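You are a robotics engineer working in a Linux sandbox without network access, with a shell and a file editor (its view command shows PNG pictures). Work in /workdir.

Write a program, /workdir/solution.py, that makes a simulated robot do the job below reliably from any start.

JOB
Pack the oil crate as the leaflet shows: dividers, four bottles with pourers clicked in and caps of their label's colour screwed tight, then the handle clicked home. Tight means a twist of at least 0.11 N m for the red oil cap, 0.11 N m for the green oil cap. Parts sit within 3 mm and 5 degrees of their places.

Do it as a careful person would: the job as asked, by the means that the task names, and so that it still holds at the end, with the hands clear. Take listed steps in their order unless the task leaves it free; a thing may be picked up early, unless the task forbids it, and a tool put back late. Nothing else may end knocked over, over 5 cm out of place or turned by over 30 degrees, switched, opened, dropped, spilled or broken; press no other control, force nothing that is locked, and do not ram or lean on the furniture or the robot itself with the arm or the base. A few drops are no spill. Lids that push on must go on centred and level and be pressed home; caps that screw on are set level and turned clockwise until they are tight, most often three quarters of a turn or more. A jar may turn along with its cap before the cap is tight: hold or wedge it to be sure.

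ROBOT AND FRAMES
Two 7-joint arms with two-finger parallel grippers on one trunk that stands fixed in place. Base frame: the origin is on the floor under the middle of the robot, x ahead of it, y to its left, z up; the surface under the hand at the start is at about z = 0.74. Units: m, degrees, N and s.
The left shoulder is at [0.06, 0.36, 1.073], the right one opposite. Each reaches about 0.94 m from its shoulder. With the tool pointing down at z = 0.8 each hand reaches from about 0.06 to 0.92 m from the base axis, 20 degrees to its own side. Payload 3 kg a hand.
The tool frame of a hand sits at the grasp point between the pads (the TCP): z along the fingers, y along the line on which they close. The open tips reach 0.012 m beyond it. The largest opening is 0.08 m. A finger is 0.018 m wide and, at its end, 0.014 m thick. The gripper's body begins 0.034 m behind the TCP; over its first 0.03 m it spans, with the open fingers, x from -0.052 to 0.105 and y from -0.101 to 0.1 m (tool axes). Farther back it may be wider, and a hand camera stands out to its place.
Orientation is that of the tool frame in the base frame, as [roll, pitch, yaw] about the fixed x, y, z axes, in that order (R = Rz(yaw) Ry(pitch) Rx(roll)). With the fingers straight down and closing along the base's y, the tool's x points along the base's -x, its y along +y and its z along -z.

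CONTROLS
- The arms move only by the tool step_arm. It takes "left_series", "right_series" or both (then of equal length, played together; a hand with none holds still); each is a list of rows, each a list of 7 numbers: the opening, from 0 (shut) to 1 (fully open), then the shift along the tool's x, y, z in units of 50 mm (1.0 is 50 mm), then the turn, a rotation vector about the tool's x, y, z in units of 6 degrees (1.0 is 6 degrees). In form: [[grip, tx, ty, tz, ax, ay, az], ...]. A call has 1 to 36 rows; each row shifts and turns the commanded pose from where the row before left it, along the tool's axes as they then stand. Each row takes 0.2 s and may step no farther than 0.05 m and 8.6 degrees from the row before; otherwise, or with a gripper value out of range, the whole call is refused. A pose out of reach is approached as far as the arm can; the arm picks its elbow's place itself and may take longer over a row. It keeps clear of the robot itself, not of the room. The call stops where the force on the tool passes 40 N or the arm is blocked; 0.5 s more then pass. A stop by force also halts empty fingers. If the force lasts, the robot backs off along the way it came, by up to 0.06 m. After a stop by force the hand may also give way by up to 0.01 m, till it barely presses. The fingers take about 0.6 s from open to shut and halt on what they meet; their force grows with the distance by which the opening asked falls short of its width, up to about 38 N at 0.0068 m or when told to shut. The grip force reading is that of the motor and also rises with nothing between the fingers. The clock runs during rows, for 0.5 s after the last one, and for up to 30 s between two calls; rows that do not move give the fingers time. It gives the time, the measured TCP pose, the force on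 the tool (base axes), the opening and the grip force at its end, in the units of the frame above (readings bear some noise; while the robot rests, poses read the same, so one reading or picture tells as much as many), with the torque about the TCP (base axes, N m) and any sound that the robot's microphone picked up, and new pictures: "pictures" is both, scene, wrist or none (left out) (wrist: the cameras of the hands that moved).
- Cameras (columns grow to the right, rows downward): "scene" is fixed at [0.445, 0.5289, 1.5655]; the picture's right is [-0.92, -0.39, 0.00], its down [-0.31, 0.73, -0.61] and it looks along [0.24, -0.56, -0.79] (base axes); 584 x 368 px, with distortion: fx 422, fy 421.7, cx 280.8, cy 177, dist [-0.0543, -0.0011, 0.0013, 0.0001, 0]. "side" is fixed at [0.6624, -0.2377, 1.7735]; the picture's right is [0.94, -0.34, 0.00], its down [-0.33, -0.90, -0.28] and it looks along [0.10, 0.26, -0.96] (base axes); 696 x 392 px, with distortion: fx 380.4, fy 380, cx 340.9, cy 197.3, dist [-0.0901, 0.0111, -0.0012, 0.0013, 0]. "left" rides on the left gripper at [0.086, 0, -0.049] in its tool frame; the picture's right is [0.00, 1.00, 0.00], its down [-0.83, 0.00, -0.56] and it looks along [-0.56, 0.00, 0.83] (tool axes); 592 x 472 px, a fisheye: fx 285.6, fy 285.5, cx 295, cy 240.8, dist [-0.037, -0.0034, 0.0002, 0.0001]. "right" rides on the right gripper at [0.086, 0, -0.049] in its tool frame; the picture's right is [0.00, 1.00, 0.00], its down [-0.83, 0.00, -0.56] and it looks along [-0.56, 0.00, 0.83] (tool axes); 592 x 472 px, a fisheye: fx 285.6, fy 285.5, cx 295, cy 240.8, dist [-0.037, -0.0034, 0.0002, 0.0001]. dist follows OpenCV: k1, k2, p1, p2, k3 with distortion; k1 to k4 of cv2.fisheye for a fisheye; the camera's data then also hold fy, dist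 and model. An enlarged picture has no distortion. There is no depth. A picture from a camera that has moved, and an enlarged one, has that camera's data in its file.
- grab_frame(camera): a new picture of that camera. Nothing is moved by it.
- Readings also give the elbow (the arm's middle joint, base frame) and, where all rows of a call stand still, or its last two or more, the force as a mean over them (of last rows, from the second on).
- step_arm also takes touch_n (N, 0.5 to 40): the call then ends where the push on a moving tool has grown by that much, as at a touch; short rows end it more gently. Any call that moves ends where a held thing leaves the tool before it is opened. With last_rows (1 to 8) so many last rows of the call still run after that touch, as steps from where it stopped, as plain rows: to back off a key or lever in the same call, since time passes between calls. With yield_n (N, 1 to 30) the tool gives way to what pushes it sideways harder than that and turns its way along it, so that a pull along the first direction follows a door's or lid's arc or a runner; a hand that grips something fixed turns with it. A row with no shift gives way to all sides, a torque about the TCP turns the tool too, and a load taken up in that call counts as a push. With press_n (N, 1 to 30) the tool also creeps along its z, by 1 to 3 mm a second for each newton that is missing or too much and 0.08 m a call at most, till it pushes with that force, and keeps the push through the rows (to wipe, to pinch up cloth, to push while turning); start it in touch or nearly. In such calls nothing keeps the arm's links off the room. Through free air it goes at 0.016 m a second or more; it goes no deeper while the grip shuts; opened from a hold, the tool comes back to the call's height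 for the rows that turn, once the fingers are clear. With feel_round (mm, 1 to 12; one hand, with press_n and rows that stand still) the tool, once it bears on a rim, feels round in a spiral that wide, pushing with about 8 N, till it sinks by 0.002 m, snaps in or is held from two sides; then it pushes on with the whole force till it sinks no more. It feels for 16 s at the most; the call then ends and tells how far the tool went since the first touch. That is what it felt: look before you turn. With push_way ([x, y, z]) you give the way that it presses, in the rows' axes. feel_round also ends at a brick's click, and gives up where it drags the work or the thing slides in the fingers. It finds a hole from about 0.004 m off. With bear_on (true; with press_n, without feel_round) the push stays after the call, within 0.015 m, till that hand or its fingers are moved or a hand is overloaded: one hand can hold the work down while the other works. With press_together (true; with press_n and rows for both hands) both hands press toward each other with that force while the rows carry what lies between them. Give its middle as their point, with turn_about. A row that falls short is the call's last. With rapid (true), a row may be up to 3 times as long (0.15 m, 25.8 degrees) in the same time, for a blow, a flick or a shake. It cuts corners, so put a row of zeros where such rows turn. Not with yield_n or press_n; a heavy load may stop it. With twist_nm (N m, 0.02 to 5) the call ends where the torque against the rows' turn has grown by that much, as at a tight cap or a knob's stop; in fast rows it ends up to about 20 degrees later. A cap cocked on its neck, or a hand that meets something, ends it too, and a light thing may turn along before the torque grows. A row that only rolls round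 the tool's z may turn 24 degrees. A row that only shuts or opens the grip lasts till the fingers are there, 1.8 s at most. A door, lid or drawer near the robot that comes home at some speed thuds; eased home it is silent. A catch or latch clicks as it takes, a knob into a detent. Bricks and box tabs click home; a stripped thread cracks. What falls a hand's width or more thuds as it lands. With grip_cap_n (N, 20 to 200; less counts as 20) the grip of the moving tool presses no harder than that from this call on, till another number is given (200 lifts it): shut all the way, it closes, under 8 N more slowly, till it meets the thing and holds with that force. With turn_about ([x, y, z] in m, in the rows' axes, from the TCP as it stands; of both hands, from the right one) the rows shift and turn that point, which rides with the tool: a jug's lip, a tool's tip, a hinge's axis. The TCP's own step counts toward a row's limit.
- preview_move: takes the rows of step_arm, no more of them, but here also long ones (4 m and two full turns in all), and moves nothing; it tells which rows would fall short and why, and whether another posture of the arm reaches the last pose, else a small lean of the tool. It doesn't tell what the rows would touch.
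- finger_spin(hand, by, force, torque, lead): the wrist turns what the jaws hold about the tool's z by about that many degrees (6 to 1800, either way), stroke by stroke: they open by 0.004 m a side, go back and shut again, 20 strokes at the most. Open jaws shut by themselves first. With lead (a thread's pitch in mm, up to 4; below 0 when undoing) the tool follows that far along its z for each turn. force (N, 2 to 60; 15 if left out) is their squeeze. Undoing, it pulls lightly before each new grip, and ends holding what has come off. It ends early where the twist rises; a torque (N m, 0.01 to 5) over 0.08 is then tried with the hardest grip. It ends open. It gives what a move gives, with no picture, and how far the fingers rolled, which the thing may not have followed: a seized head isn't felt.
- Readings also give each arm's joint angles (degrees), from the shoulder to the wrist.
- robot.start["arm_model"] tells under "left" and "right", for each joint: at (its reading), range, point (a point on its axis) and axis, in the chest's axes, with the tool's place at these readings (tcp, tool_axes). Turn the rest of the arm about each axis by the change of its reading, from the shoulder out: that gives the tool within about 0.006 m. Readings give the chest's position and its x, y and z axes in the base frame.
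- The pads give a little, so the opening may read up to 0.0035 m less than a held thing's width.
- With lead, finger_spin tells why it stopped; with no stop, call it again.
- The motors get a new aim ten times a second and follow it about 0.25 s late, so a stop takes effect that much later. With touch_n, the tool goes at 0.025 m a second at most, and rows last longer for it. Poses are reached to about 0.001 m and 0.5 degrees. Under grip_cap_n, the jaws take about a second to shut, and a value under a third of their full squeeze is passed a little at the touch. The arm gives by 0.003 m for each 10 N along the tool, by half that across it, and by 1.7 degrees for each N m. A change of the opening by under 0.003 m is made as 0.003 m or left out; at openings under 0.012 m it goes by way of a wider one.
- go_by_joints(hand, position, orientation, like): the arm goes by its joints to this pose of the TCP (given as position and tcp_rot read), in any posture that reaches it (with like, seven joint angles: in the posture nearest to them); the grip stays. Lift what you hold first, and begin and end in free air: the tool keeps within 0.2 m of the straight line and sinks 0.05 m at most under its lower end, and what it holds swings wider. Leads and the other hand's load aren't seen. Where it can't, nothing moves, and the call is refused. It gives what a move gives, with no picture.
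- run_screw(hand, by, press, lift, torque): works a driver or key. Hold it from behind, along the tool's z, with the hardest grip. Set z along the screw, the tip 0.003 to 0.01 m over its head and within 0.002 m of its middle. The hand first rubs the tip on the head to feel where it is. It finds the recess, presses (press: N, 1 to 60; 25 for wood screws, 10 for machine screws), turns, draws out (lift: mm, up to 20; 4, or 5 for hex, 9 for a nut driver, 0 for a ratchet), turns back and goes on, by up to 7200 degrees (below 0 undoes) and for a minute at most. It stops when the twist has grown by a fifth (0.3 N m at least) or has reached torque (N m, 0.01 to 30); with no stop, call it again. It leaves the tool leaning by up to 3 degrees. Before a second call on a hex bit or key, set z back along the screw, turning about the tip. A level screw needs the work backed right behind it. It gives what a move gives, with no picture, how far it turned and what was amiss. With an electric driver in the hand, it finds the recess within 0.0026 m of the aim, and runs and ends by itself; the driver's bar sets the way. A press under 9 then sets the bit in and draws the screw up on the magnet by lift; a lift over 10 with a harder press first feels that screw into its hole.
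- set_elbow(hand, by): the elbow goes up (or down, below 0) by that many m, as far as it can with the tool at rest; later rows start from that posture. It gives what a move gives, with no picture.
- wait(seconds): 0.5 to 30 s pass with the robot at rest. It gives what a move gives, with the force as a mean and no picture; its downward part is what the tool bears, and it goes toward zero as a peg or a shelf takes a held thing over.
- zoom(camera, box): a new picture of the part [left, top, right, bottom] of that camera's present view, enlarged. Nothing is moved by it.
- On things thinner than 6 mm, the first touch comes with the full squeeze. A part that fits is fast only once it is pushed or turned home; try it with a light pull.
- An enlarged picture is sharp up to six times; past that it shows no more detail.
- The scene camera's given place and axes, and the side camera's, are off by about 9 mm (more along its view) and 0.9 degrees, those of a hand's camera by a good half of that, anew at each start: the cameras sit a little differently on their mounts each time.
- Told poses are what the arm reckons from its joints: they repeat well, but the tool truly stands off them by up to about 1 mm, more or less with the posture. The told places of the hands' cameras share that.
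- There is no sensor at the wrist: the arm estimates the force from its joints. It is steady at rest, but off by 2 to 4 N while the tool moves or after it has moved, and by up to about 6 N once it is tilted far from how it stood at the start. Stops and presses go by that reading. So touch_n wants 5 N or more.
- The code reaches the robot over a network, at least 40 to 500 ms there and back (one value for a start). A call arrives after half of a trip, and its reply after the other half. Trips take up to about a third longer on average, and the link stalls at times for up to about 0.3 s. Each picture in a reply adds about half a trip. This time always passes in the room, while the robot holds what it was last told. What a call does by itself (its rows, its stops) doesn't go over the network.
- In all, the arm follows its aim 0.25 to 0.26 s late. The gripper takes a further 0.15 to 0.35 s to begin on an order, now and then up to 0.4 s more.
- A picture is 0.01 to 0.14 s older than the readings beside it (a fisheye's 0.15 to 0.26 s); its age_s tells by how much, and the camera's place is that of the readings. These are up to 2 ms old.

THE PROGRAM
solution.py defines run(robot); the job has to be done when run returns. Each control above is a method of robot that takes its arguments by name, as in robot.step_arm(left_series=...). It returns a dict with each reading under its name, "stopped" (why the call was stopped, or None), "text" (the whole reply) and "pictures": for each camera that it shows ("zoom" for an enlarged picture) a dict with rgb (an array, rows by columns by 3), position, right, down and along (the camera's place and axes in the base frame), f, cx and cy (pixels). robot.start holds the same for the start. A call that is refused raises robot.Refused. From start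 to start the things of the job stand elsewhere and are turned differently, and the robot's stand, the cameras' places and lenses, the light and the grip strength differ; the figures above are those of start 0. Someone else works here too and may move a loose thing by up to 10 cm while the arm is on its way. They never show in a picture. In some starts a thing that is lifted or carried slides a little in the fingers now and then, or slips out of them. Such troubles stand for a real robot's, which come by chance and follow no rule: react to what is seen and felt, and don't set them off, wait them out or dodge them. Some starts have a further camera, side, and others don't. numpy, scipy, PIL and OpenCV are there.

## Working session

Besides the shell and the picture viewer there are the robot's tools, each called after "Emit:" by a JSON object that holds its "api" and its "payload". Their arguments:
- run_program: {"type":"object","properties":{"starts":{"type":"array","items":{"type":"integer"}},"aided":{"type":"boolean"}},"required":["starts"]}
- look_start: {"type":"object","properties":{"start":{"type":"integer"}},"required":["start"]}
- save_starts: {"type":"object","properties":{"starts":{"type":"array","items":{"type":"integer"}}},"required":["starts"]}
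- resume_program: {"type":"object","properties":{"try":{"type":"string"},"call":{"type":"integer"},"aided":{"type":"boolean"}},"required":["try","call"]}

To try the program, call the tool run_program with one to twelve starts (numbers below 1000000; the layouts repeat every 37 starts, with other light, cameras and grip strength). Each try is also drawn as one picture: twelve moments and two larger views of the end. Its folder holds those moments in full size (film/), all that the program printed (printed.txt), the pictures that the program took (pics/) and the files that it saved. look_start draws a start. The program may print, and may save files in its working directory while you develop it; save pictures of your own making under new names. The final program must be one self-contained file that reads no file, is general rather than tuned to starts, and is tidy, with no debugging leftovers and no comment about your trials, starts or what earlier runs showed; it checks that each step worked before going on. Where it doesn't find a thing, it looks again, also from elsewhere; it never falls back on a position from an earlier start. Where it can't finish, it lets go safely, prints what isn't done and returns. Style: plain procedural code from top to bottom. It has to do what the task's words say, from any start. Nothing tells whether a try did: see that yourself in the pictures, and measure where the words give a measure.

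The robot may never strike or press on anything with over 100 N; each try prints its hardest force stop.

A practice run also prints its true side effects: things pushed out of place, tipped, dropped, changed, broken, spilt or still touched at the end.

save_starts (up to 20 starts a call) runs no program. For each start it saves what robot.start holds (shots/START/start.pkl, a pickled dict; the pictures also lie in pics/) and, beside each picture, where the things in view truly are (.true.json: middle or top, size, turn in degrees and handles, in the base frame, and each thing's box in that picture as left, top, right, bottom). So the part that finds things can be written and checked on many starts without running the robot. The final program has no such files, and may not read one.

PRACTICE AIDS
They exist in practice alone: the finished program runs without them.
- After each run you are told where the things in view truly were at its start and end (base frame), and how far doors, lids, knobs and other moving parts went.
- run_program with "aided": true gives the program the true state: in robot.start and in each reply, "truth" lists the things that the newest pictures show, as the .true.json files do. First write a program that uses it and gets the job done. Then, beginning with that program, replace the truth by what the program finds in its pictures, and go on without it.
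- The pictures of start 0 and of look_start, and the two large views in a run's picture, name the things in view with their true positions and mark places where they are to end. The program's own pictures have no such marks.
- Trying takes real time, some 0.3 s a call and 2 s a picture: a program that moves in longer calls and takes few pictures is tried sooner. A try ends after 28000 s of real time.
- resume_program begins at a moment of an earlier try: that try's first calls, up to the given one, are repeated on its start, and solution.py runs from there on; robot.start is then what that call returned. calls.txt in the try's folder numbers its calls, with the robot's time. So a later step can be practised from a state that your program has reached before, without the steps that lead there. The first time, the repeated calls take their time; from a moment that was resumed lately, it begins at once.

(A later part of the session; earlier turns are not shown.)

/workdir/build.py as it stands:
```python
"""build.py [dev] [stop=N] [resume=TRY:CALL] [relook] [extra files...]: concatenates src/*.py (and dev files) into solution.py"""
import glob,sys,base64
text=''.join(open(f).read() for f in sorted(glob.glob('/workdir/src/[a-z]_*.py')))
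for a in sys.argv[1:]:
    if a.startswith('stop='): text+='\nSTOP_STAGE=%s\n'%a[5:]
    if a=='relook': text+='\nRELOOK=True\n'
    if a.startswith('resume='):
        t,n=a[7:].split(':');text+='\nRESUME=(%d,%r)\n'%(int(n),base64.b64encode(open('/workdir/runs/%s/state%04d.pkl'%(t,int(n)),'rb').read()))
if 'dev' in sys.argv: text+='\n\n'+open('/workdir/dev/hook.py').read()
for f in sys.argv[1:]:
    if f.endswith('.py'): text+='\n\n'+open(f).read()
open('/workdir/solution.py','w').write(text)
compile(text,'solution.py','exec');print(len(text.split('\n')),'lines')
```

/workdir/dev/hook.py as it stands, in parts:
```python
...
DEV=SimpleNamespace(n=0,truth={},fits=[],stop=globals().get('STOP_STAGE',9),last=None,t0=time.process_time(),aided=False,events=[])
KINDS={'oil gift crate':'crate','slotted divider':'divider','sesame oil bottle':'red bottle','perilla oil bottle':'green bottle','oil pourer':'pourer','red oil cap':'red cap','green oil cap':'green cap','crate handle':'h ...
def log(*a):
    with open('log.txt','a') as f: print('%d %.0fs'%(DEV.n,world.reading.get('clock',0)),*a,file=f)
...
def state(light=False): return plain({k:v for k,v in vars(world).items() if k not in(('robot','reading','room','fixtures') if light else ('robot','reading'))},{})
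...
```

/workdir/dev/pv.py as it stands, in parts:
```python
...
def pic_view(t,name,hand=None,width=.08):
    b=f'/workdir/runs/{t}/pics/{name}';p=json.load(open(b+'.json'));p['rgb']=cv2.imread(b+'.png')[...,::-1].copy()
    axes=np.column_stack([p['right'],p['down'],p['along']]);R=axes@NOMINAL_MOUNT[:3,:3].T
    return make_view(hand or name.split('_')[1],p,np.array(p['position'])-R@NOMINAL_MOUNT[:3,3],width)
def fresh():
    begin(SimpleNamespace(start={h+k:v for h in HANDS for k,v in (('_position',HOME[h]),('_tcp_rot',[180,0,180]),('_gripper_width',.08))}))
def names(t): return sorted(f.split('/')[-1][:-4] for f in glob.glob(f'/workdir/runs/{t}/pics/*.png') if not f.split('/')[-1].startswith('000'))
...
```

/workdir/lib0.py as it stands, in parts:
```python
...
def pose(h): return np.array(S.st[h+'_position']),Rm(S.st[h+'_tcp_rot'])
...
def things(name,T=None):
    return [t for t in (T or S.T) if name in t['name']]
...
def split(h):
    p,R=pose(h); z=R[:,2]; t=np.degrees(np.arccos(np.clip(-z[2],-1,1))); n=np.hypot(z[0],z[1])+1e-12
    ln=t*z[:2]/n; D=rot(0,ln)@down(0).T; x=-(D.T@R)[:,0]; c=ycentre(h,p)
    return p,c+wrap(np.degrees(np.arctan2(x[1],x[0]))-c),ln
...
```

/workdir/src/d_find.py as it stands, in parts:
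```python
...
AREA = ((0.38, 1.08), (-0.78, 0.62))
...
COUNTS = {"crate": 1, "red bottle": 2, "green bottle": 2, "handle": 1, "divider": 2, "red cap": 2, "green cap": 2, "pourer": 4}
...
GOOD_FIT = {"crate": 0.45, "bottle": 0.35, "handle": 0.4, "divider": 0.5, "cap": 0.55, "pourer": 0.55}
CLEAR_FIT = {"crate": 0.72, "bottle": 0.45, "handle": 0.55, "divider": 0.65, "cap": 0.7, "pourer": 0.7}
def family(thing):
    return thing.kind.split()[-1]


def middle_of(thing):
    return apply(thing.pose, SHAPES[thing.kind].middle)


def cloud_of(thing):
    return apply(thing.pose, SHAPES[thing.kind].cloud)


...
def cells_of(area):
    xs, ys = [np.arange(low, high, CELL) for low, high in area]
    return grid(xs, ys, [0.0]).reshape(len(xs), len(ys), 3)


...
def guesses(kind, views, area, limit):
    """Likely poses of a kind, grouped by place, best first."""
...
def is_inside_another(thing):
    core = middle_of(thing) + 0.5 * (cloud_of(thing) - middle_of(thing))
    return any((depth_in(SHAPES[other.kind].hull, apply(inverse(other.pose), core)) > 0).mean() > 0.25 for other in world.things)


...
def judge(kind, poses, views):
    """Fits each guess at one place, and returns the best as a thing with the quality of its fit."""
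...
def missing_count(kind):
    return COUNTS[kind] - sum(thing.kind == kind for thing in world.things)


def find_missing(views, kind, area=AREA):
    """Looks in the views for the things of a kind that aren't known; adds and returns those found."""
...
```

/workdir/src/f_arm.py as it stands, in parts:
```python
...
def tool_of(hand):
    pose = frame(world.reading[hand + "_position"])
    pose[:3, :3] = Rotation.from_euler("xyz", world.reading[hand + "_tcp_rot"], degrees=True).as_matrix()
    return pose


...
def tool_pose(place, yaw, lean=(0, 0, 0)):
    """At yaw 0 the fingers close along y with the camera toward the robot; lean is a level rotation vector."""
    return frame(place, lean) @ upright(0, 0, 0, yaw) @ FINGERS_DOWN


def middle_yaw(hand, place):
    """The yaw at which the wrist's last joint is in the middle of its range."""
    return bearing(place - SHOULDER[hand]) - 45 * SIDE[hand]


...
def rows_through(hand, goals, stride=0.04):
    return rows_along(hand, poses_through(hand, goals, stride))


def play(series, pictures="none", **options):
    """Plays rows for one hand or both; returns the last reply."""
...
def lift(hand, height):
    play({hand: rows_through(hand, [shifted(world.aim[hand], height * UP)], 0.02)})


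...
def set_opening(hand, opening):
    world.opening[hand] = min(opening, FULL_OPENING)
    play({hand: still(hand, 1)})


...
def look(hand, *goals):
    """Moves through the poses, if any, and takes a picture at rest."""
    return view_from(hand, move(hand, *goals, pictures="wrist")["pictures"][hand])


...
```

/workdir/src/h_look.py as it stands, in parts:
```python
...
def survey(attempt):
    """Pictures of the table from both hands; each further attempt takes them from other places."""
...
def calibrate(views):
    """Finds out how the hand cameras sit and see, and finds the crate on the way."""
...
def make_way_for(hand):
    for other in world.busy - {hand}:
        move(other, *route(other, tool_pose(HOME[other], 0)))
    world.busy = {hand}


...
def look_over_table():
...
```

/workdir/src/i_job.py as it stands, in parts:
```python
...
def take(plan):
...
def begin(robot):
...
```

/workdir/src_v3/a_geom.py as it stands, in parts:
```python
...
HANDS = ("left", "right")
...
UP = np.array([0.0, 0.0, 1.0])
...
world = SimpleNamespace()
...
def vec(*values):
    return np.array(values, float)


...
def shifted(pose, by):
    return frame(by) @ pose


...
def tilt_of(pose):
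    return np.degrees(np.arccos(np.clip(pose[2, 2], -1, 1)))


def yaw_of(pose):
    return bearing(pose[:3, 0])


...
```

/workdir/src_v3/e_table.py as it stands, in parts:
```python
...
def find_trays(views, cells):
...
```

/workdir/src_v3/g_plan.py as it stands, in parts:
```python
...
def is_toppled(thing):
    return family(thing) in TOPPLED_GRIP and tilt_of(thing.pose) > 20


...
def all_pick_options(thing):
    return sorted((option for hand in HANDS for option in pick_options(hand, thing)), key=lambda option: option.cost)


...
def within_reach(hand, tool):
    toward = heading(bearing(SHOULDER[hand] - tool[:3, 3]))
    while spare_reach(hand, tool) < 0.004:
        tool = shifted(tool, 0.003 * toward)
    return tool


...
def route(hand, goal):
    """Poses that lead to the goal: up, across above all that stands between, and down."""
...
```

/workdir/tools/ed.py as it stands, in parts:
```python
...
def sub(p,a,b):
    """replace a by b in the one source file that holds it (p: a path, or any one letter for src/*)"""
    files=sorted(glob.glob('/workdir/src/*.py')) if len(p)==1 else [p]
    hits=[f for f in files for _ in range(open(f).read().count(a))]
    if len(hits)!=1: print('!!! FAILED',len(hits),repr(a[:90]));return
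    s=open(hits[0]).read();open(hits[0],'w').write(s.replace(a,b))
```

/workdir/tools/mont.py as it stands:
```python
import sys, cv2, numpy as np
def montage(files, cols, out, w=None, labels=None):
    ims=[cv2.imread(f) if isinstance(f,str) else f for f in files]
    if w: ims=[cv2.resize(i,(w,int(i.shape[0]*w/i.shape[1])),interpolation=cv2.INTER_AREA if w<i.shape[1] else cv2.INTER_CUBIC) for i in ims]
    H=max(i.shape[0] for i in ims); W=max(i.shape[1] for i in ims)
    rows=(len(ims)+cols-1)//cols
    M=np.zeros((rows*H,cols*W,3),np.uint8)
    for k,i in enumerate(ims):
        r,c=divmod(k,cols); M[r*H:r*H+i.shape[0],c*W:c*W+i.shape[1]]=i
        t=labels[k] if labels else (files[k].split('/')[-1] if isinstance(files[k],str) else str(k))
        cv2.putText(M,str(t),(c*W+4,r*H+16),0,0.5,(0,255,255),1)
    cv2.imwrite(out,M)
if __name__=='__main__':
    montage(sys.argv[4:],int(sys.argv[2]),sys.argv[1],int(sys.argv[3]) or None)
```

```bash
cd /workdir && cat dev/hook.py dev/fv.py dev/pv.py dev/t19.py tools/sm.py tools/p.sh tools/ed.py; ls dev runs | head -120
```

```text
# ======== dev hook ========
import pickle,copy,time,traceback,base64
np.set_printoptions(linewidth=220,suppress=True,precision=2)
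DEV=SimpleNamespace(n=0,truth={},fits=[],stop=globals().get('STOP_STAGE',9),last=None,t0=time.process_time(),aided=False,events=[])
KINDS={'oil gift crate':'crate','slotted divider':'divider','sesame oil bottle':'red bottle','perilla oil bottle':'green bottle','oil pourer':'pourer','red oil cap':'red cap','green oil cap':'green cap','crate handle':'handle'}
def log(*a):
    with open('log.txt','a') as f: print('%d %.0fs'%(DEV.n,world.reading.get('clock',0)),*a,file=f)
def extra(r): return [l[:110] for l in r['text'].split('\n') if not l.startswith(('clock','left_','right_','chest','left joints','right joints','left ','right ','stops so far'))]
def nearest_truth(kind,p):
    c=[t for t in (DEV.last or []) if KINDS.get(t['name'])==kind]
    return min(c,key=lambda t:np.linalg.norm(t['centre']-p)) if c else None
def err(thing):
    t=nearest_truth(thing.kind,middle_of(thing))
    if not t: return ''
    return 'err %s yaw %.1f tilt %.1f/%s'%(((middle_of(thing)-t['centre'])*1e3).round(1),0 if is_round(thing) else wrap(yaw_of(thing.pose)-t['yaw'],180),tilt_of(thing.pose),t['tilt'])
class Spy:
    def __init__(s,r): s.r=r;s.start=r.start;s.Refused=r.Refused
    def __getattr__(s,name):
        def f(**k):
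            r=getattr(s.r,name)(**k);DEV.n+=1
            if r.get('pictures'):
                for c,p in r['pictures'].items(): p['ref']=(int(p['rgb'][::7,::7].astype(int).sum()),c)
                if 'truth' in r and name!='zoom': DEV.last=r['truth']
            DEV.text=r.get('text','')
            if name!='preview_move':
                h='left' if 'left_series' in k or k.get('hand')=='left' else 'right'
                e=extra(r);o={a:b for a,b in k.items() if 'series' not in a and a not in('pictures','camera','box')}
                if (e or o) and h+'_position' in r: world.reading['clock']=r['clock'];log('   ',h[0],name if name!='step_arm' else '',o,r[h+'_position'],r[h+'_tcp_rot'],'F',r[h+'_wrist_force'],'w',r[h+'_gripper_width'],*(['T',r[h+'_torque']] if 'twist_nm' in k or name=='finger_spin' else []),[x.replace('the force on the tool changed by as much as was asked','TOUCH').split('; the commanded')[0] for x in e])
            return r
        return f
_make_view=make_view
def make_view(hand,picture,place,width):
    v=_make_view(hand,picture,place,width);v.ref=(picture.get('ref'),hand,list(place),width);return v
def snapshot(): return copy.deepcopy({k:(v if k!='things' else v) for k,v in vars(world).items() if k not in('robot','reading')})
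def plain(o,memo):
    if id(o) in memo: return memo[id(o)]
    if isinstance(o,(Thing,SimpleNamespace)):
        n=memo[id(o)]=SimpleNamespace();n.__dict__.update({k:plain(v,memo) for k,v in vars(o).items()});n.is_thing=isinstance(o,Thing);return n
    if isinstance(o,list): return [plain(x,memo) for x in o]
    if isinstance(o,dict): return {k:plain(v,memo) for k,v in o.items()}
    return o.copy() if isinstance(o,(np.ndarray,set)) else o
def unplain(o,memo):
    if id(o) in memo: return memo[id(o)]
    if isinstance(o,SimpleNamespace):
        n=memo[id(o)]=Thing(None,None) if o.is_thing else SimpleNamespace();n.__dict__.update({k:unplain(v,memo) for k,v in vars(o).items() if k!='is_thing'});return n
    if isinstance(o,list): return [unplain(x,memo) for x in o]
    if isinstance(o,dict): return {k:unplain(v,memo) for k,v in o.items()}
    return o
def state(light=False): return plain({k:v for k,v in vars(world).items() if k not in(('robot','reading','room','fixtures') if light else ('robot','reading'))},{})
_fit_pose=fit_pose
def fit_pose(thing,views,ranges,spreads,pivot=None):
    r=_fit_pose(thing,views,ranges,spreads,pivot);DEV.q=r[1:]
    if thing in world.things and len(views)<=2:
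        with open('fits.pkl','ab') as f: pickle.dump(dict(n=DEV.n,world=state(True),i=world.things.index(thing),views=[v.ref for v in views],args=(ranges,spreads,pivot),result=r,truth=DEV.last),f)
    return r
_locate=locate
def locate(thing,views,*a,**k):
    p=thing.pose.copy();DEV.q=(0,0);ok=_locate(thing,views,*a,**k)
    if len(views)<=2 or not ok: log('  locate',thing.kind,ok,'q %.2f n %d'%DEV.q,'moved',((thing.pose[:3,3]-p[:3,3])*1e3).round(1),err(thing))
    return ok
_measure_grip=measure_grip
def measure_grip(thing,views):
    g=thing.grip.copy();ok=_measure_grip(thing,views);c=thing.grip@inverse(g)
    log('  grip',thing.kind,ok,'q %.2f n %d'%DEV.q,'change',(c[:3,3]*1e3).round(1),turn_of(c).round(1),err(thing));return ok
_take=take
def take(plan):
    y,l=angles_of(plan.hand,plan.pick);y2,l2=angles_of(plan.hand,plan.put)
    log('TAKE',plan.hand,plan.thing.kind,plan.pick[:3,3].round(3).tolist(),'yaw %.0f lean %.0f'%(y,np.linalg.norm(l)),'->',getattr(plan,'seat',None) and 'seat' or 'table',plan.put[:3,3].round(3).tolist(),'yaw %.0f lean %.0f cost %.1f'%(y2,np.linalg.norm(l2),plan.cost))
    _take(plan);log('  width',width_of(plan.hand))
_ease=ease_in
def ease_in(hand,goal,entry,within):
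    DEV.w=[];ok=_ease(hand,goal,entry,within);log('  EASE',held_by(hand).kind,ok,'h %.1f'%(height_over(hand,goal)*1e3),'wiggles',DEV.w);return ok
_home=is_home
def is_home(hand,seat):
    ok=_home(hand,seat);c=nearest_truth('crate',middle_of(world.crate));log('  HOME',seat.kind,ok,((middle_of(seat.part)-apply(seat_pose(seat),SHAPES[seat.kind].middle))*1e3).round(1),c and (c['centre'][:2],c['yaw']));return ok
_wiggle=wiggle
def wiggle(hand):
    z=tool_of(hand)[2,3];_wiggle(hand);DEV.w.append('%.4f>%.1f'%(z,(z-tool_of(hand)[2,3])*1e3))
_inspect=inspect
def inspect(thing):
    _inspect(thing);t=world.things[-1];log('INSPECT',t.kind,middle_of(t).round(3).tolist(),'q %.2f'%DEV.q[0],err(t))
_can=can_reach
def can_reach(hand,*g):
    r=_can(hand,*g)
    if not r: log('  cannot reach',DEV.text[:200])
    return r
_stock=take_stock
def take_stock(views):
    m=_stock(views);log('STOCK missing',m,[(t.kind,middle_of(t).round(3).tolist(),round(tilt_of(t.pose))) for t in world.things if not t.seat and (5<tilt_of(t.pose)<175 or abs(cloud_of(t)[:,2].min()-level_at(middle_of(t)))>.002)]);return m
_Tinit=Trouble.__init__
def _ti(s,m): _Tinit(s,m);log('TROUBLE',m)
Trouble.__init__=_ti
class Stop(BaseException): pass
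_work_on=work_on
def work_on(seats):
    pickle.dump(state(),open('state%04d.pkl'%DEV.n,'wb'));log('STATE stage',seats[0].stage,'cpu %.0f'%(time.process_time()-DEV.t0))
    if seats[0].stage>=DEV.stop: raise Stop()
    _work_on(seats)
_begin=begin
def begin(robot):
    _begin(robot)
    if globals().get('RESUME'):
        DEV.n=RESUME[0];vars(world).update(unplain(pickle.loads(base64.b64decode(RESUME[1])),{}))
        world.failed_picks=getattr(world,'failed_picks',[])
        for x in world.seats: x.done=getattr(x,'done',bool(x.part))
        real=look_over_table;g=globals()
        def once(): g['look_over_table']=real
        if not globals().get('RELOOK'): g['look_over_table']=once
def verdict(robot):
    T={}
    for c in ('scene','side','left','right'):
        try: r=robot.grab_frame(camera=c)
        except Exception: continue
        for t in r.get('truth',[]): T[t['name'],tuple(t['centre'])]=t
    T=list(T.values());C=[t for t in T if t['name']=='oil gift crate']
    if not C: return
    back=inverse(upright(*C[0]['centre'][:2],.74,C[0]['yaw']));out=[]
    Z={'divider':36,'bottle':72,'pourer':138.5,'cap':139,'handle':116}
    for t in T:
        k=KINDS.get(t['name'],t['name']);f=k.split()[-1]
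        if f not in Z: continue
        p=apply(back,t['centre'])*1e3;e=np.r_[abs(p[:2])-(27.25 if f in('bottle','pourer','cap') else 0),p[2]-Z[f]]
        y=0 if f in('cap','pourer') else wrap(t['yaw']-C[0]['yaw'],90 if f=='divider' else 180)
        if abs(e).max()>2.4 or abs(y)>3.5 or 2.5<t['tilt']<177.5: out.append('%s %s y%.0f t%s'%(k,e.round(0),y,t['tilt']) if abs(e).max()<25 else k+' OUT')
    log('VERDICT',len(T),out);print('VERDICT',len(T),out if len(out)<5 else len(out))
_run=run
def run(robot):
    robot=Spy(robot);DEV.last=robot.start.get('truth')
    try: _run(robot)
    except Stop: pass
    except Exception: log(traceback.format_exc());print(traceback.format_exc()[-600:])
    if 'truth' in robot.start: verdict(robot)
_call=call
DEV.seen={}
def call(control,**k):
    r=_call(control,**k)
    if 'truth' in r and r.get('pictures') and control!='zoom':
        for t in world.things:
            x=nearest_truth(t.kind,middle_of(t))
            if x and not t.seat and 0.012<np.linalg.norm(x['centre']-middle_of(t))<.13 and DEV.seen.get(id(t))!=tuple(x['centre']) and (t.holder or not any(np.linalg.norm(x['centre']-middle_of(o))<.008 for o in world.things)):
                DEV.seen[id(t)]=tuple(x['centre']);log('TRUTH',t.kind,t.holder,'off by',((x['centre']-middle_of(t))*1e3).round(),'tilt',x['tilt'])
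    return r
"""replay of logged fits: load(try) -> records; setup(rec) -> thing, views"""
from base import *
import json,base
def load(t):
    R=[]
    with open(f'/workdir/runs/{t}/fits.pkl','rb') as f:
        while True:
            try: R.append(pickle.load(f));R[-1]['try']=t
            except EOFError: return R
def unplain(o,memo):
    if id(o) in memo: return memo[id(o)]
    if isinstance(o,SimpleNamespace):
        n=memo[id(o)]=Thing(None,None) if o.is_thing else SimpleNamespace();n.__dict__.update({k:unplain(v,memo) for k,v in vars(o).items() if k!='is_thing'});return n
    if isinstance(o,list): return [unplain(x,memo) for x in o]
    if isinstance(o,dict): return {k:unplain(v,memo) for k,v in o.items()}
    return o
INDEX={}
def picture(t,n,c):
    if (t,c) not in INDEX:
        INDEX[t,c]={int(cv2.imread(f)[::7,::7].astype(int).sum()):f[:-4] for f in glob.glob(f'/workdir/runs/{t}/pics/*_{c}.png')}
    b=INDEX[t,c].get(n) or f'/workdir/runs/{t}/pics/{n:03d}_{c}';p=json.load(open(b+'.json'));p['rgb']=cv2.imread(b+'.png')[...,::-1].copy();return p
def setup(r):
    vars(world).update(unplain(r['world'],{}));vs=[]
    for (n,c),h,place,w in r['views']:
        p=picture(r['try'],n,c);v=make_view(h,p,place,w);v.rgb=p['rgb'];vs.append(v)
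    return world.things[r['i']],vs
def kind(r): return r['world']['things'][r['i']].kind
def held(r): return bool(r['world']['things'][r['i']].holder)
def apply_result(t,res):
    if t.holder: t.grip=res[0]
    else: t.pose=res[0]
def show(recs,out='a',cols=4,size=460,refit=False):
    ims=[];lab=[]
    for r in recs:
        t,vs=setup(r);res=fit_pose(t,vs,*r['args']) if refit else r['result'];apply_result(t,res)
        ims.append(overlay(vs[-1],t,None,size));lab.append('%s %d %s q%.2f'%(r['try'][-7:],r['n'],t.kind,res[1]))
    montage(ims,cols,f'/workdir/view/{out}.png',None,lab)
if __name__=='__main__':
    recs=[]
    for a in sys.argv[1:]:
        t,ns=a.split(':');recs+=[r for r in load(t) if r['n'] in map(int,ns.split(','))]
    show(recs)
def load_state(t,n):
    vars(world).update(unplain(pickle.load(open(f'/workdir/runs/{t}/state{n:04d}.pkl','rb')),{}))
    world.reading={h+k:v for h in HANDS for k,v in (('_position',world.aim[h][:3,3]),('_tcp_rot',Rotation.from_matrix(world.aim[h][:3,:3]).as_euler('xyz',degrees=True)),('_gripper_width',world.opening[h]))}
"""views from the pictures of a try, and a fresh offline survey"""
from fv import *
def pic_view(t,name,hand=None,width=.08):
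    b=f'/workdir/runs/{t}/pics/{name}';p=json.load(open(b+'.json'));p['rgb']=cv2.imread(b+'.png')[...,::-1].copy()
    axes=np.column_stack([p['right'],p['down'],p['along']]);R=axes@NOMINAL_MOUNT[:3,:3].T
    return make_view(hand or name.split('_')[1],p,np.array(p['position'])-R@NOMINAL_MOUNT[:3,3],width)
def fresh():
    begin(SimpleNamespace(start={h+k:v for h in HANDS for k,v in (('_position',HOME[h]),('_tcp_rot',[180,0,180]),('_gripper_width',.08))}))
def names(t): return sorted(f.split('/')[-1][:-4] for f in glob.glob(f'/workdir/runs/{t}/pics/*.png') if not f.split('/')[-1].startswith('000'))
def first_survey(t):
    fresh();views=[pic_view(t,n) for n in names(t)[:10]]
    calibrate(views);m=take_stock(views);world.stands=[(x.pose.copy(),*STANDS[x.kind]) for x in world.things if x.kind in STANDS];map_table(views);return views
"""offline first survey of tries against the saved truth"""
from pv import *
def truth(s):
    T={}
    for f in glob.glob(f'/workdir/shots/{s%37}/**/*.true.json',recursive=True):
        d=json.load(open(f))
        for t in (d if isinstance(d,list) else d.get('things',d)):
            if 'tray' not in t['name'] and 'leaflet' not in t['name']: T[t['name'],tuple(t['centre'])]=t
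    return list(T.values())
if __name__=='__main__':
  for tr in sys.argv[1:]:
    t0=time.time();first_survey(tr);T=truth(int(tr.split('start')[1]));out=[]
    for t in world.things:
        c=min([x for x in T if kind_of(x)==t.kind],key=lambda x:np.linalg.norm(x['centre']-middle_of(t)));e=(middle_of(t)-c['centre'])*1e3
        if abs(e).max()>2.5 or abs(tilt_of(t.pose)-c['tilt'])>4: out.append('%s %s t%.0f/%.0f'%(t.kind,e.round(1),tilt_of(t.pose),c['tilt']))
    print(tr,'%.0fs'%(time.time()-t0),'missing',[k for k in COUNTS if missing_count(k)],out,flush=True)
"""sm.py RUN: one-glance summary of the tries of a run"""
import sys,glob,re
for d in sorted(glob.glob('/workdir/runs/%s_*'%sys.argv[1])):
    try: L=open(d+'/log.txt').read().split('\n')
    except OSError: continue
    out=[]
    for l in L:
        m=re.match(r'(\d+) (\d+)s\s+(.*)',l)
        if not m:
            if 'Error' in l: out.append(l[:150])
            continue
        n,t,x=m.groups()
        if x.startswith(('TROUBLE','VERDICT','cannot','TRUTH')): out.append(n+' '+x[:150])
        elif x.startswith('EASE') and ('False' in x or not x.endswith('[]')): out.append(n+' '+x[:70])
        elif x.startswith('HOME') and 'False' in x: out.append(n+' '+x[:60])
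        elif x.startswith('STOCK') and not x.startswith('STOCK missing [] []'): out.append(n+' '+x[:130])
        elif x.startswith('INSPECT'): out.append(n+' '+x[:100])
        elif x.startswith('grip'):
            c=re.search(r'change \[(.*?)\] \[(.*?)\]',x);a,b=[[abs(float(v)) for v in g.split()] for g in c.groups()]
            if max(a)>3.5 or max(b)>3: out.append(n+' '+x[:120])
        elif 'heard' in x and 'snap' not in x: out.append(n+' '+x[x.index('heard')-1:][:60])
    print(d.split('/')[-1],t+'s:',' | '.join(re.sub(r'\s+',' ',o) for o in out))
#!/bin/bash
# p.sh TRY FROM TO [WIDTH] [GREP-V]
awk -v a=$2 -v b=$3 '$1>=a && $1<=b' /workdir/runs/$1/log.txt | grep -v "${5:-zzzz}" | grep -v "  {} .*stops so far" | sed "s/, 'stops so far[^']*'//; s/'hand': '[a-z]*', //; s/stopped in row [0-9]* ([a-z]* hand): //; s/  */ /g; s/'touch_n'/t/" | cut -c1-${4:-190}
import glob
def sub(p,a,b):
    """replace a by b in the one source file that holds it (p: a path, or any one letter for src/*)"""
    files=sorted(glob.glob('/workdir/src/*.py')) if len(p)==1 else [p]
    hits=[f for f in files for _ in range(open(f).read().count(a))]
    if len(hits)!=1: print('!!! FAILED',len(hits),repr(a[:90]));return
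    s=open(hits[0]).read();open(hits[0],'w').write(s.replace(a,b))
dev:
base.py
cal0.py
cal1.py
cal2.py
cal3.py
cal4.py
cal5.py
col0.py
col1.py
e0.py
fing.pkl
fv.py
hook.py
mounts.pkl
mounts2.pkl
ms.pkl
plan_map.py
pv.py
t1.py
t10.py
t11.py
t12.py
t13.py
t14.py
t15.py
t16.py
t17.py
t18.py
t19.py
t2.py
t20.py
t21.py
t22.py
t23.py
t24.py
t25.py
t3.py
t4.py
t5.py
t6.py
t7.py
t8.py
t9.py
x1.py
x2.py
x3.py
x4.py
x5.py
x6.py

runs:
003_start0
004_start0
005_start0
005_start5
006_start31
007_start31
008_start5
009_start20
010_start20
011_start20
012_start20
013_start20
014_start0
014_start1
014_start10
014_start11
014_start12
014_start2
014_start3
014_start4
014_start6
014_start7
014_start8
014_start9
015_start0
015_start1
015_start12
015_start2
015_start3
015_start9
016_start0
017_start0
017_start20
017_start31
017_start4
018_start4
019_start4
020_start4
021_start4
022_start4
023_start4
024_start18
024_start20
024_start31
024_start4
025_start18
025_start20
025_start31
025_start4
026_start4
027_start4
028_start18
028_start31
028_start5
028_start6
029_start13
029_start14
029_start15
029_start16
029_start17
029_start18
029_start5
029_start6
030_start13
031_start13
032_start13
033_start18
033_start19
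```

```bash
cd /workdir && cat dev/base.py && cat > dev/t26.py <<'E'
"""candidates of a kind in the first survey"""
from pv import *
import base
tr=sys.argv[1];kind=sys.argv[2]
fresh();views=[pic_view(tr,n) for n in names(tr)[:10]]
calibrate(views);world.trays=find_trays(views,cells_of(AREA))
for k in COUNTS:
    if k==kind: break
    find_missing(views,k)
for poses in guesses(kind,views,AREA,10):
    t,q=judge(kind,poses,views)
    print([(p[:3,3].round(3).tolist(),round(tilt_of(p)),round(yaw_of(p))) for p in poses], t and (middle_of(t).round(3),round(tilt_of(t.pose)),round(yaw_of(t.pose))),round(q,2))
E
cd dev && python t26.py 035_start35 divider; grep -h -i divider -A6 ../shots/35/pics/*side*.true.json 2>/dev/null | head -40; ls ../shots/35 ../shots/35/*
```

```text
import sys,pickle,time,glob
sys.path.insert(0,'/workdir/tools')
from mont import montage
for f in sorted(glob.glob('/workdir/src/[a-z]_*.py')): exec(compile(open(f).read(),f,'exec'))
np.set_printoptions(linewidth=200,suppress=True,precision=3)
SS=[0,1,2,3,4,6,7,8,9,10,11,12]
_mv=make_view
def make_view(h,p,*a):
    v=_mv(h,p,*a);v.rgb=p['rgb'];return v
def kind_of(t):
    n=t['name']
    if 'divider' in n: return 'divider'
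    return {'oil gift crate':'crate','sesame oil bottle':'red bottle','perilla oil bottle':'green bottle','oil pourer':'pourer','red oil cap':'red cap','green oil cap':'green cap','crate handle':'handle'}[n]
def true_things(T):
    out={}
    for t in T:
        k=kind_of(t);out[k,tuple(t['centre'])]=SimpleNamespace(kind=k,pose=upright(*t['centre'][:2],t['foot_top_z'][0],t['yaw']),tilt=t['tilt'],packed=False,centre=np.array(t['centre']),state='loose',holder=None)
        if k=='divider' and t['tilt']>170: o=out[k,tuple(t['centre'])];o.pose=o.pose@resting(k,(180,0,0))
    return list(out.values())
def survey_set(s):
    d=pickle.load(open(f'/workdir/runs/014_start{s}/survey.pkl','rb'))
    return [make_view(v[0],v[1],v[2],.08) for v in d['views']],true_things(d['truth'][-16:] if 0 else d['truth']),d
def bgr(v,g=.8): return (255*(v.rgb[...,::-1]/255.)**g).astype(np.uint8).copy()
def dots(im,uv,col=(255,0,255),r=14):
    for u in uv:
        if abs(u).max()<2000: cv2.circle(im,(int(u[0]*16),int(u[1]*16)),r,col,-1,cv2.LINE_AA,4)
    return im
def quick_setup(s,views):
    MS=pickle.load(open('/workdir/dev/ms.pkl','rb'));world.mount={};world.wood={}
    G=grid(np.arange(.58,.9,.01),np.arange(-.5,.45,.01),[.74])
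    for h in HANDS:
        m=MS[s,h];M=frame(turn=np.degrees(m[3:]))@NOMINAL_MOUNT;M[:3,3]=NOMINAL_MOUNT[:3,3]+m[:3];world.mount[h]=M
        c=np.vstack([sample(v.image,project(v,G))[in_picture(v,project(v,G))&~behind_hand(v,G)] for v in views if v.hand==h]);k=(c[:,0]>4.65)&(c[:,2]>.12)&(c[:,2]<.5)&(c[:,1]>0)&(c[:,1]<.3);world.wood[h]=np.median(c[k],0)

def calib(views,T=None):
    world.mount={h:NOMINAL_MOUNT.copy() for h in HANDS};world.wood={h:np.zeros(3,np.float32) for h in HANDS};world.things=[];q=[]
    for h in HANDS:
        vs=[v for v in views if v.hand==h];q.append(calibrate_on_fingers(h,vs));measure_wood(h,vs)
    return q
def overlay(v,t,size=None,out=300):
    pose=pose_in(t,v);e=outline(v,t,pose);rel=inverse(camera_of(v))@pose
    if len(e.points)<3: return np.zeros((out,out,3),np.uint8)
    off,w,n=nearest_edge(e,rel,1.5);uv=pixels(v,apply(rel,e.points));good=w*ramp(abs(off),2,1)
    c=(uv.min(0)+uv.max(0))/2;h=size or np.ptp(uv,axis=0).max()/2+12;k=out/2/h
    im=cv2.warpAffine(bgr(v),np.array([[k,0,out/2-k*c[0]],[0,k,out/2-k*c[1]]]),(out,out),flags=cv2.INTER_CUBIC);u=(uv-c)*k+out/2
    dots(im,u[good>.5],(255,255,0));dots(im,u[good<=.5],(255,0,255));return im
def full_calib(views):
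    q=calib(views);c=[judge('crate',p,views) for p in guesses('crate',views,AREA,1)][0][0];world.crate=c;world.things=[c]
    for h in HANDS: calibrate_on_crate(h,[v for v in views if v.hand==h])
    c.pose,_=fit_resting(c,nearest_views(c,views,4),0,2)
[([0.916, -0.466, 0.745], 0, 144), ([0.914, -0.464, 0.801], 180, 144)] (array([ 0.92 , -0.456,  0.772]), 0, 160) 0.53
[([0.89, 0.134, 0.745], 0, 90), ([0.89, 0.134, 0.801], 180, 90), ([0.888, 0.188, 0.747], 90, 0)] (array([0.89 , 0.133, 0.772]), 179, 90) 0.79
[([0.846, 0.134, 0.745], 0, 90), ([0.846, 0.134, 0.801], 180, 90)] (array([0.846, 0.134, 0.772]), 1, 90) 0.77
[([0.892, -0.448, 0.745], 0, 144), ([0.892, -0.448, 0.801], 180, 144)] (array([ 0.901, -0.449,  0.774]), 0, 155) 0.32
[([0.722, -0.106, 0.74], 0, 66), ([0.722, -0.106, 0.796], 180, 66), ([0.77, -0.124, 0.742], 90, -120)] None -1
[([0.84, -0.138, 0.74], 0, 66), ([0.84, -0.138, 0.796], 180, 66), ([0.788, -0.134, 0.742], 90, 60)] None -1
[([0.89, 0.164, 0.745], 0, 90), ([0.89, 0.164, 0.801], 180, 90), ([0.891, 0.136, 0.747], 90, -174)] (array([0.89 , 0.162, 0.773]), 179, 90) 0.44
[([0.744, -0.064, 0.74], 0, 60), ([0.744, -0.064, 0.796], 180, 60), ([0.788, -0.1, 0.742], 90, -120)] None -1
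[([0.84, -0.136, 0.74], 0, 66), ([0.84, -0.136, 0.796], 180, 66), ([0.852, -0.136, 0.742], 90, -120)] None -1
[([0.89, 0.104, 0.745], 0, 90), ([0.89, 0.104, 0.801], 180, 90), ([0.891, 0.128, 0.747], 90, -6)] (array([0.89 , 0.11 , 0.772]), 179, 90) 0.43
{"time_s": 0.0, "things": [{"name": "oil gift crate", "centre": [0.781, -0.12, 0.773], "size": [0.141, 0.12, 0.066], "yaw": 62.0, "tilt": 0, "foot_top_z": [0.74, 0.806], "box": [315, 167, 397, 251]}, {"name": "slotted divider", "centre": [0.845, 0.135, 0.773], "size": [0.108, 0.005, 0.056], "yaw": -90.0, "tilt": 0, "foot_top_z": [0.745, 0.801], "box": [237, 122, 285, 153]}, {"name": "slotted divider", "centre": [0.89, 0.134, 0.773], "size": [0.108, 0.005, 0.056], "yaw": -90.0, "tilt": 180, "foot_top_z": [0.745, 0.801], "box": [247, 106, 294, 136]}, {"name": "sesame oil bottle", "centre": [0.756, 0.233, 0.809], "size": [0.047, 0.047, 0.128], "yaw": 104.0, "tilt": 0, "foot_top_z": [0.745, 0.873], "box": [183, 132, 218, 170]}, {"name": "sesame oil bottle", "centre": [0.743, -0.41, 0.809], "size": [0.047, 0.047, 0.128], "yaw": 70.0, "tilt": 0, "foot_top_z": [0.745, 0.873], "box": [461, 264, 501, 297]}, {"name": "perilla oil bottle", "centre": [0.757, 0.065, 0.809], "size": [0.047, 0.047, 0.128], "yaw": 37.0, "tilt": 0, "foot_top_z": [0.745, 0.873], "box": [256, 163, 285, 199]}, {"name": "perilla oil bottle", "centre": [0.751, -0.288, 0.809], "size": [0.047, 0.047, 0.128], "yaw": 50.0, "tilt": 0, "foot_top_z": [0.745, 0.873], "box": [409, 236, 443, 269]}, {"name": "oil pourer", "centre": [0.727, 0.15, 0.756], "size": [0.022, 0.022, 0.023], "yaw": 9.0, "tilt": 0, "foot_top_z": [0.745, 0.768], "box": [227, 179, 237, 189]}, {"name": "red oil cap", "centre": [0.663, 0.037, 0.76], "size": [0.032, 0.032, 0.03], "yaw": -112.0, "tilt":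 0, "foot_top_z": [0.745, 0.775], "box": [256, 222, 274, 239]}, {"name": "oil pourer", "centre": [0.663, -0.413, 0.756], "size": [0.022, 0.022, 0.023], "yaw": -27.0, "tilt": 0, "foot_top_z": [0.745, 0.768], "box": [458, 314, 469, 325]}, {"name": "red oil cap", "centre": [0.66, -0.297, 0.76], "size": [0.032, 0.032, 0.03], "yaw": 157.0, "tilt": 0, "foot_top_z": [0.745, 0.775], "box": [402, 288, 420, 306]}, {"name": "oil pourer", "centre": [0.663, 0.115, 0.756], "size": [0.022, 0.022, 0.023], "yaw": -96.0, "tilt": 0, "foot_top_z": [0.745, 0.768], "box": [228, 211, 238, 222]}, {"name": "green oil cap", "centre": [0.67, 0.22, 0.76], "size": [0.032, 0.032, 0.03], "yaw": -90.0, "tilt": 0, "foot_top_z": [0.745, 0.775], "box": [183, 184, 200, 202]}, {"name": "oil pourer", "centre": [0.662, -0.205, 0.751], "size": [0.022, 0.022, 0.023], "yaw": -39.0, "tilt": 0, "foot_top_z": [0.74, 0.763], "box": [364, 273, 375, 284]}, {"name": "green oil cap", "centre": [0.711, -0.472, 0.76], "size": [0.032, 0.032, 0.03], "yaw": -107.0, "tilt": 0, "foot_top_z": [0.745, 0.775], "box": [489, 301, 509, 318]}, {"name": "crate handle", "centre": [0.88, -0.375, 0.825], "size": [0.132, 0.018, 0.16], "yaw": -90.0, "tilt": 0, "foot_top_z": [0.745, 0.905], "box": [453, 182, 539, 233]}]}
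../shots/35/start.pkl

../shots/35:
pics
start.pkl

../shots/35/pics:
000_left.json
000_left.png
000_left.true.json
000_right.json
000_right.png
000_right.true.json
000_scene.json
000_scene.png
000_scene.true.json
000_side.json
000_side.png
000_side.true.json
```

```bash
cd /workdir && grep -l "slipped out" runs/*/log.txt; for f in $(grep -l "slipped out" runs/*/log.txt); do echo == $f; grep -B7 -m1 "slipped out" $f | cut -c1-230; done
```

```text
runs/033_start26/log.txt
runs/035_start25/log.txt
runs/035_start26/log.txt
runs/035_start30/log.txt
runs/035_start32/log.txt
== runs/033_start26/log.txt
7 20s STOCK missing [] []
7 20s STATE stage 0 cpu 38
7 20s TAKE right crate [0.72, -0.182, 0.798] yaw 46 lean 0 -> table [0.65, -0.152, 0.798] yaw 46 lean 0 cost 0.0
9 61s   locate crate True q 0.80 n 321 moved [ 0.2 -0.2  0.3] err [-0.4  0.8  0.3] yaw -0.0 tilt 0.0/0
11 65s     r  {'touch_n': 8} [0.72, -0.1822, 0.7984] [180.0, 0.0, -133.9] F [-0.7, 0.5, 1.6] w 0.025 []
12 66s   width 0.009
14 70s     r  {} [0.6502, -0.1504, 0.8182] [-179.8, 0.1, -133.9] F [-2.3, 0.0, 2.2] w 0.0 ['stopped in row 7 (right hand): the held thing left the tool']
14 70s TROUBLE the crate slipped out of the right hand
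== runs/035_start25/log.txt
80 192s   HOME divider True [-0.2  0.1  0. ] ([0.671, -0.038], -155.0)
80 192s STATE stage 1 cpu 44
80 192s TAKE left divider [0.791, 0.157, 0.792] yaw -90 lean 1 -> seat [0.683, -0.063, 0.796] yaw -65 lean 0 cost 2.1
81 196s   locate divider True q 0.77 n 82 moved [-0.3  0.5  0. ] err [1.  0.7 0.1] yaw 0.1 tilt 178.9/180
83 199s     l  {'touch_n': 8} [0.7907, 0.1577, 0.7923] [178.9, -0.2, 90.2] F [2.5, 1.7, 0.7] w 0.0227 []
84 200s   width 0.0045
85 201s     l  {} [0.7909, 0.1576, 0.8168] [178.9, -0.2, 90.3] F [1.3, 0.1, 0.6] w 0.0 ['stopped in row 2 (left hand): the held thing left the tool']
85 201s TROUBLE the divider slipped out of the left hand
== runs/035_start26/log.txt
50 137s   HOME divider True [-0.4  0.1  0. ] ([0.629, -0.095], -44.0)
50 137s STATE stage 1 cpu 41
50 137s TAKE left divider [0.845, 0.165, 0.792] yaw -90 lean 4 -> seat [0.648, -0.074, 0.794] yaw -134 lean 0 cost 4.1
51 142s   locate divider True q 0.84 n 82 moved [-0.1  0.6  0. ] err [-0.4  1.7  0. ] yaw -0.2 tilt 179.8/180
56 148s     l  {'touch_n': 8} [0.8452, 0.1656, 0.7922] [176.3, -0.1, 89.8] F [-1.1, 1.1, 0.0] w 0.0227 []
57 149s   width 0.0045
59 153s     l  {} [0.7996, 0.1107, 0.9478] [177.3, -0.5, 79.6] F [0.7, 2.0, 1.0] w 0.0 ['heard: thud, thud', 'stopped in row 7 (left hand): the held thing left the tool']
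59 153s TROUBLE the divider slipped out of the left hand
== runs/035_start30/log.txt
57 164s STOCK missing [] []
57 164s STATE stage 0 cpu 44
57 164s TAKE left crate [0.688, -0.049, 0.798] yaw -57 lean 0 -> table [0.608, -0.049, 0.798] yaw -57 lean 0 cost 0.0
59 182s   locate crate True q 0.81 n 335 moved [ 0.2 -0.5  0.3] err [ 0.1 -1.   0.3] yaw 0.1 tilt 0.0/0
61 185s     l  {'touch_n': 8} [0.6881, -0.0502, 0.7986] [-179.9, -0.1, 123.2] F [-3.3, 1.3, 3.4] w 0.0245 []
62 187s   width 0.009
63 188s     l  {} [0.6881, -0.0499, 0.8233] [-179.9, -0.1, 123.2] F [-1.5, 0.5, 2.7] w 0.0 ['stopped in row 2 (left hand): the held thing left the tool']
63 188s TROUBLE the crate slipped out of the left hand
== runs/035_start32/log.txt
95 202s   HOME green bottle True [-0.4 -0.1  0. ] ([0.686, 0.009], 172.0)
95 202s STATE stage 2 cpu 43
95 202s TAKE left red bottle [0.52, -0.03, 0.861] yaw -93 lean 0 -> seat [0.656, -0.013, 0.869] yaw -143 lean 0 cost 0.5
96 206s   locate red bottle True q 0.66 n 175 moved [-0.4  0.3  0.2] err [0.5 0.9 0.2] yaw -1.2 tilt 0.0/0
99 210s     l  {'touch_n': 8} [0.5191, -0.0307, 0.8612] [179.7, -0.1, 86.7] F [-0.6, -0.6, -0.3] w 0.0416 []
100 212s   width 0.0259
102 215s     l  {} [0.5271, -0.0293, 1.0274] [180.0, 0.2, 84.6] F [-0.7, -0.8, 2.1] w 0.0 ['heard: thud', 'stopped in row 6 (left hand): the held thing left the tool']
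102 215s TROUBLE the red bottle slipped out of the left hand
```

```bash
cd /workdir && cp -r src src_v4 && PYTHONPATH=tools python - <<'E'
from ed import sub
sub('x','''    found = []
    for poses in guesses(kind, views, area, 2 * missing_count(kind) + 5) if missing_count(kind) else ():
        thing, quality = judge(kind, poses, views)
        if thing and quality > GOOD_FIT[family(thing)]:
            world.things.append(thing)
            found.append(thing)
        if not missing_count(kind):
            break
    return found''','''    known, doubtful = len(world.things), []
    for poses in guesses(kind, views, area, 2 * missing_count(kind) + 5) if missing_count(kind) else ():
        thing, quality = judge(kind, poses, views)
        if thing and quality > CLEAR_FIT[family(thing)]:
            world.things.append(thing)
        elif thing and quality > GOOD_FIT[family(thing)]:
            doubtful.append((quality, thing))
        if not missing_count(kind):
            break
    for _, thing in sorted(doubtful, key=lambda fit: -fit[0]):
        if missing_count(kind) and not is_inside_another(thing):
            world.things.append(thing)
    return world.things[known:]''')
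E
cat > dev/x7.py <<'E'
# drop data set
import random
def all_truth(robot):
    T={}
    for c in ('scene','side'):
        try: r=robot.grab_frame(camera=c)
        except Exception: continue
        for t in r.get('truth',[]): T[t['name'],tuple(t['centre'])]=t
    return list(T.values())
def _run(robot):
    begin(robot);look_over_table()
    rng=random.Random(int(robot.start['left_position'][0]*1e4)+int(robot.start['pictures']['left']['rgb'].sum()))
    dropped=[]
    for fam in ('divider','bottle','cap','pourer','divider','bottle','handle'):
        opts=[o for t in world.things if family(t)==fam and not is_toppled(t) for o in all_pick_options(t) if not o.blockers]
        if fam=='handle' and rng.random()<.5: continue
        if not opts: continue
        plan=min(opts,key=lambda o:o.cost+rng.random());t=plan.thing;h=plan.hand
        plan.put=shifted(plan.pick,np.r_[world.crate.pose[:2,3]-plan.pick[:2,3],0])
        try:
            take(plan);lift(h,.025)
            top=.806 if fam=='divider' or fam=='bottle' and rng.random()<.4 else .88
            goal=shifted(plan.put,(top+.03-cloud_of(t)[:,2].min()+.025)*UP)
            rows=rows_through(h,route(h,within_reach(h,goal)));k=rng.randrange(max(1,len(rows)-2))
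            t.holder=None;world.things.remove(t)
            for r in rows[k:]: r[0]=min(1,(plan.width+.02)/.08)
            world.opening[h]=plan.width+.02
            play({h:rows[:k+3]});log('DROP',t.kind,k,len(rows),tool_of(h)[:3,3].round(3));dropped.append((t.kind,tool_of(h)[:3,3].copy(),t.origin))
            lift(h,max(0,1.03-tool_of(h)[2,3]))
        except Trouble:
            if t in world.things: world.things.remove(t)
            t.holder=None;set_opening(h,.08);lift(h,.1)
    for h in HANDS: world.opening[h]=.08;lift(h,max(0,1.03-tool_of(h)[2,3]))
    world.busy=set(HANDS);views=survey(0);T=all_truth(robot)
    T=list({(t['name'],tuple(t['centre'])):t for t in T+DEV.last}.values())
    close=[]
    for t in T:
        k=KINDS.get(t['name'])
        if k and not any(o.kind==k and np.linalg.norm(middle_of(o)-t['centre'])<.004 for o in world.things):
            log('LIES',k,t['centre'],t['yaw'],t['tilt'],t['foot_top_z']);place=vec(*t['centre'])
            if place[2]<.7 or not k.split()[-1] in('divider','bottle','handle') and (t['tilt']<3 or abs(t['tilt']-90)<3): continue
            hand='left' if place[1]>-.05 else 'right';make_way_for(hand);vs=[]
            for turn in (-80,0,80):
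                try: vs.append(look(hand,*route(hand,within_reach(hand,tool_pose(vec(*place[:2],.93),middle_yaw(hand,place)+turn)))).ref)
                except Trouble: pass
            close.append((t,vs))
    pickle.dump(dict(world=state(),survey=[v.ref for v in views],close=close,truth=T,dropped=dropped),open('drops.pkl','wb'))
def verdict(robot): pass
E
python build.py dev dev/x7.py; cd dev; python t19.py 035_start35 035_start34 033_start20
```

```text
2033 lines
035_start35 39s missing [] []
035_start34 34s missing [] []Traceback (most recent call last):
  File "/workdir/dev/t19.py", line 12, in <module>
    t0=time.time();first_survey(tr);T=truth(int(tr.split('start')[1]));out=[]
                   ~~~~~~~~~~~~^^^^
  File "/workdir/dev/pv.py", line 12, in first_survey
    calibrate(views);m=take_stock(views);world.stands=[(x.pose.copy(),*STANDS[x.kind]) for x in world.things if x.kind in STANDS];map_table(views);return views
    ~~~~~~~~~^^^^^^^
  File "/workdir/src/h_look.py", line 97, in calibrate
    calibrate_on_fingers(hand, own[hand])
    ~~~~~~~~~~~~~~~~~~~~^^^^^^^^^^^^^^^^^
  File "/workdir/src/c_fit.py", line 218, in calibrate_on_fingers
    values = search(all_edges, poses, np.zeros(6), ranges)
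  File "/workdir/src/c_fit.py", line 113, in search
    for edges, pose, rates in zip(all_edges, poses(values), slopes(all_edges, poses, values, free)):
                                                            ~~~~~~^^^^^^^^^^^^^^^^^^^^^^^^^^^^^^^^
  File "/workdir/src/c_fit.py", line 102, in slopes
    moved.append(np.vstack([pixels(edges.view, apply(pose, edges.points)) for edges, pose in zip(all_edges, poses(nudged))]))
                 ~~~~~~~~~^^^^^^^^^^^^^^^^^^^^^^^^^^^^^^^^^^^^^^^^^^^^^^^^^^^^^^^^^^^^^^^^^^^^^^^^^^^^^^^^^^^^^^^^^^^^^^^^^^
    return _nx.concatenate(arrs, 0, dtype=dtype, casting=casting)
           ~~~~~~~~~~~~~~~^^^^^^^^^^^^^^^^^^^^^^^^^^^^^^^^^^^^^^^
ValueError: need at least one array to concatenate
```

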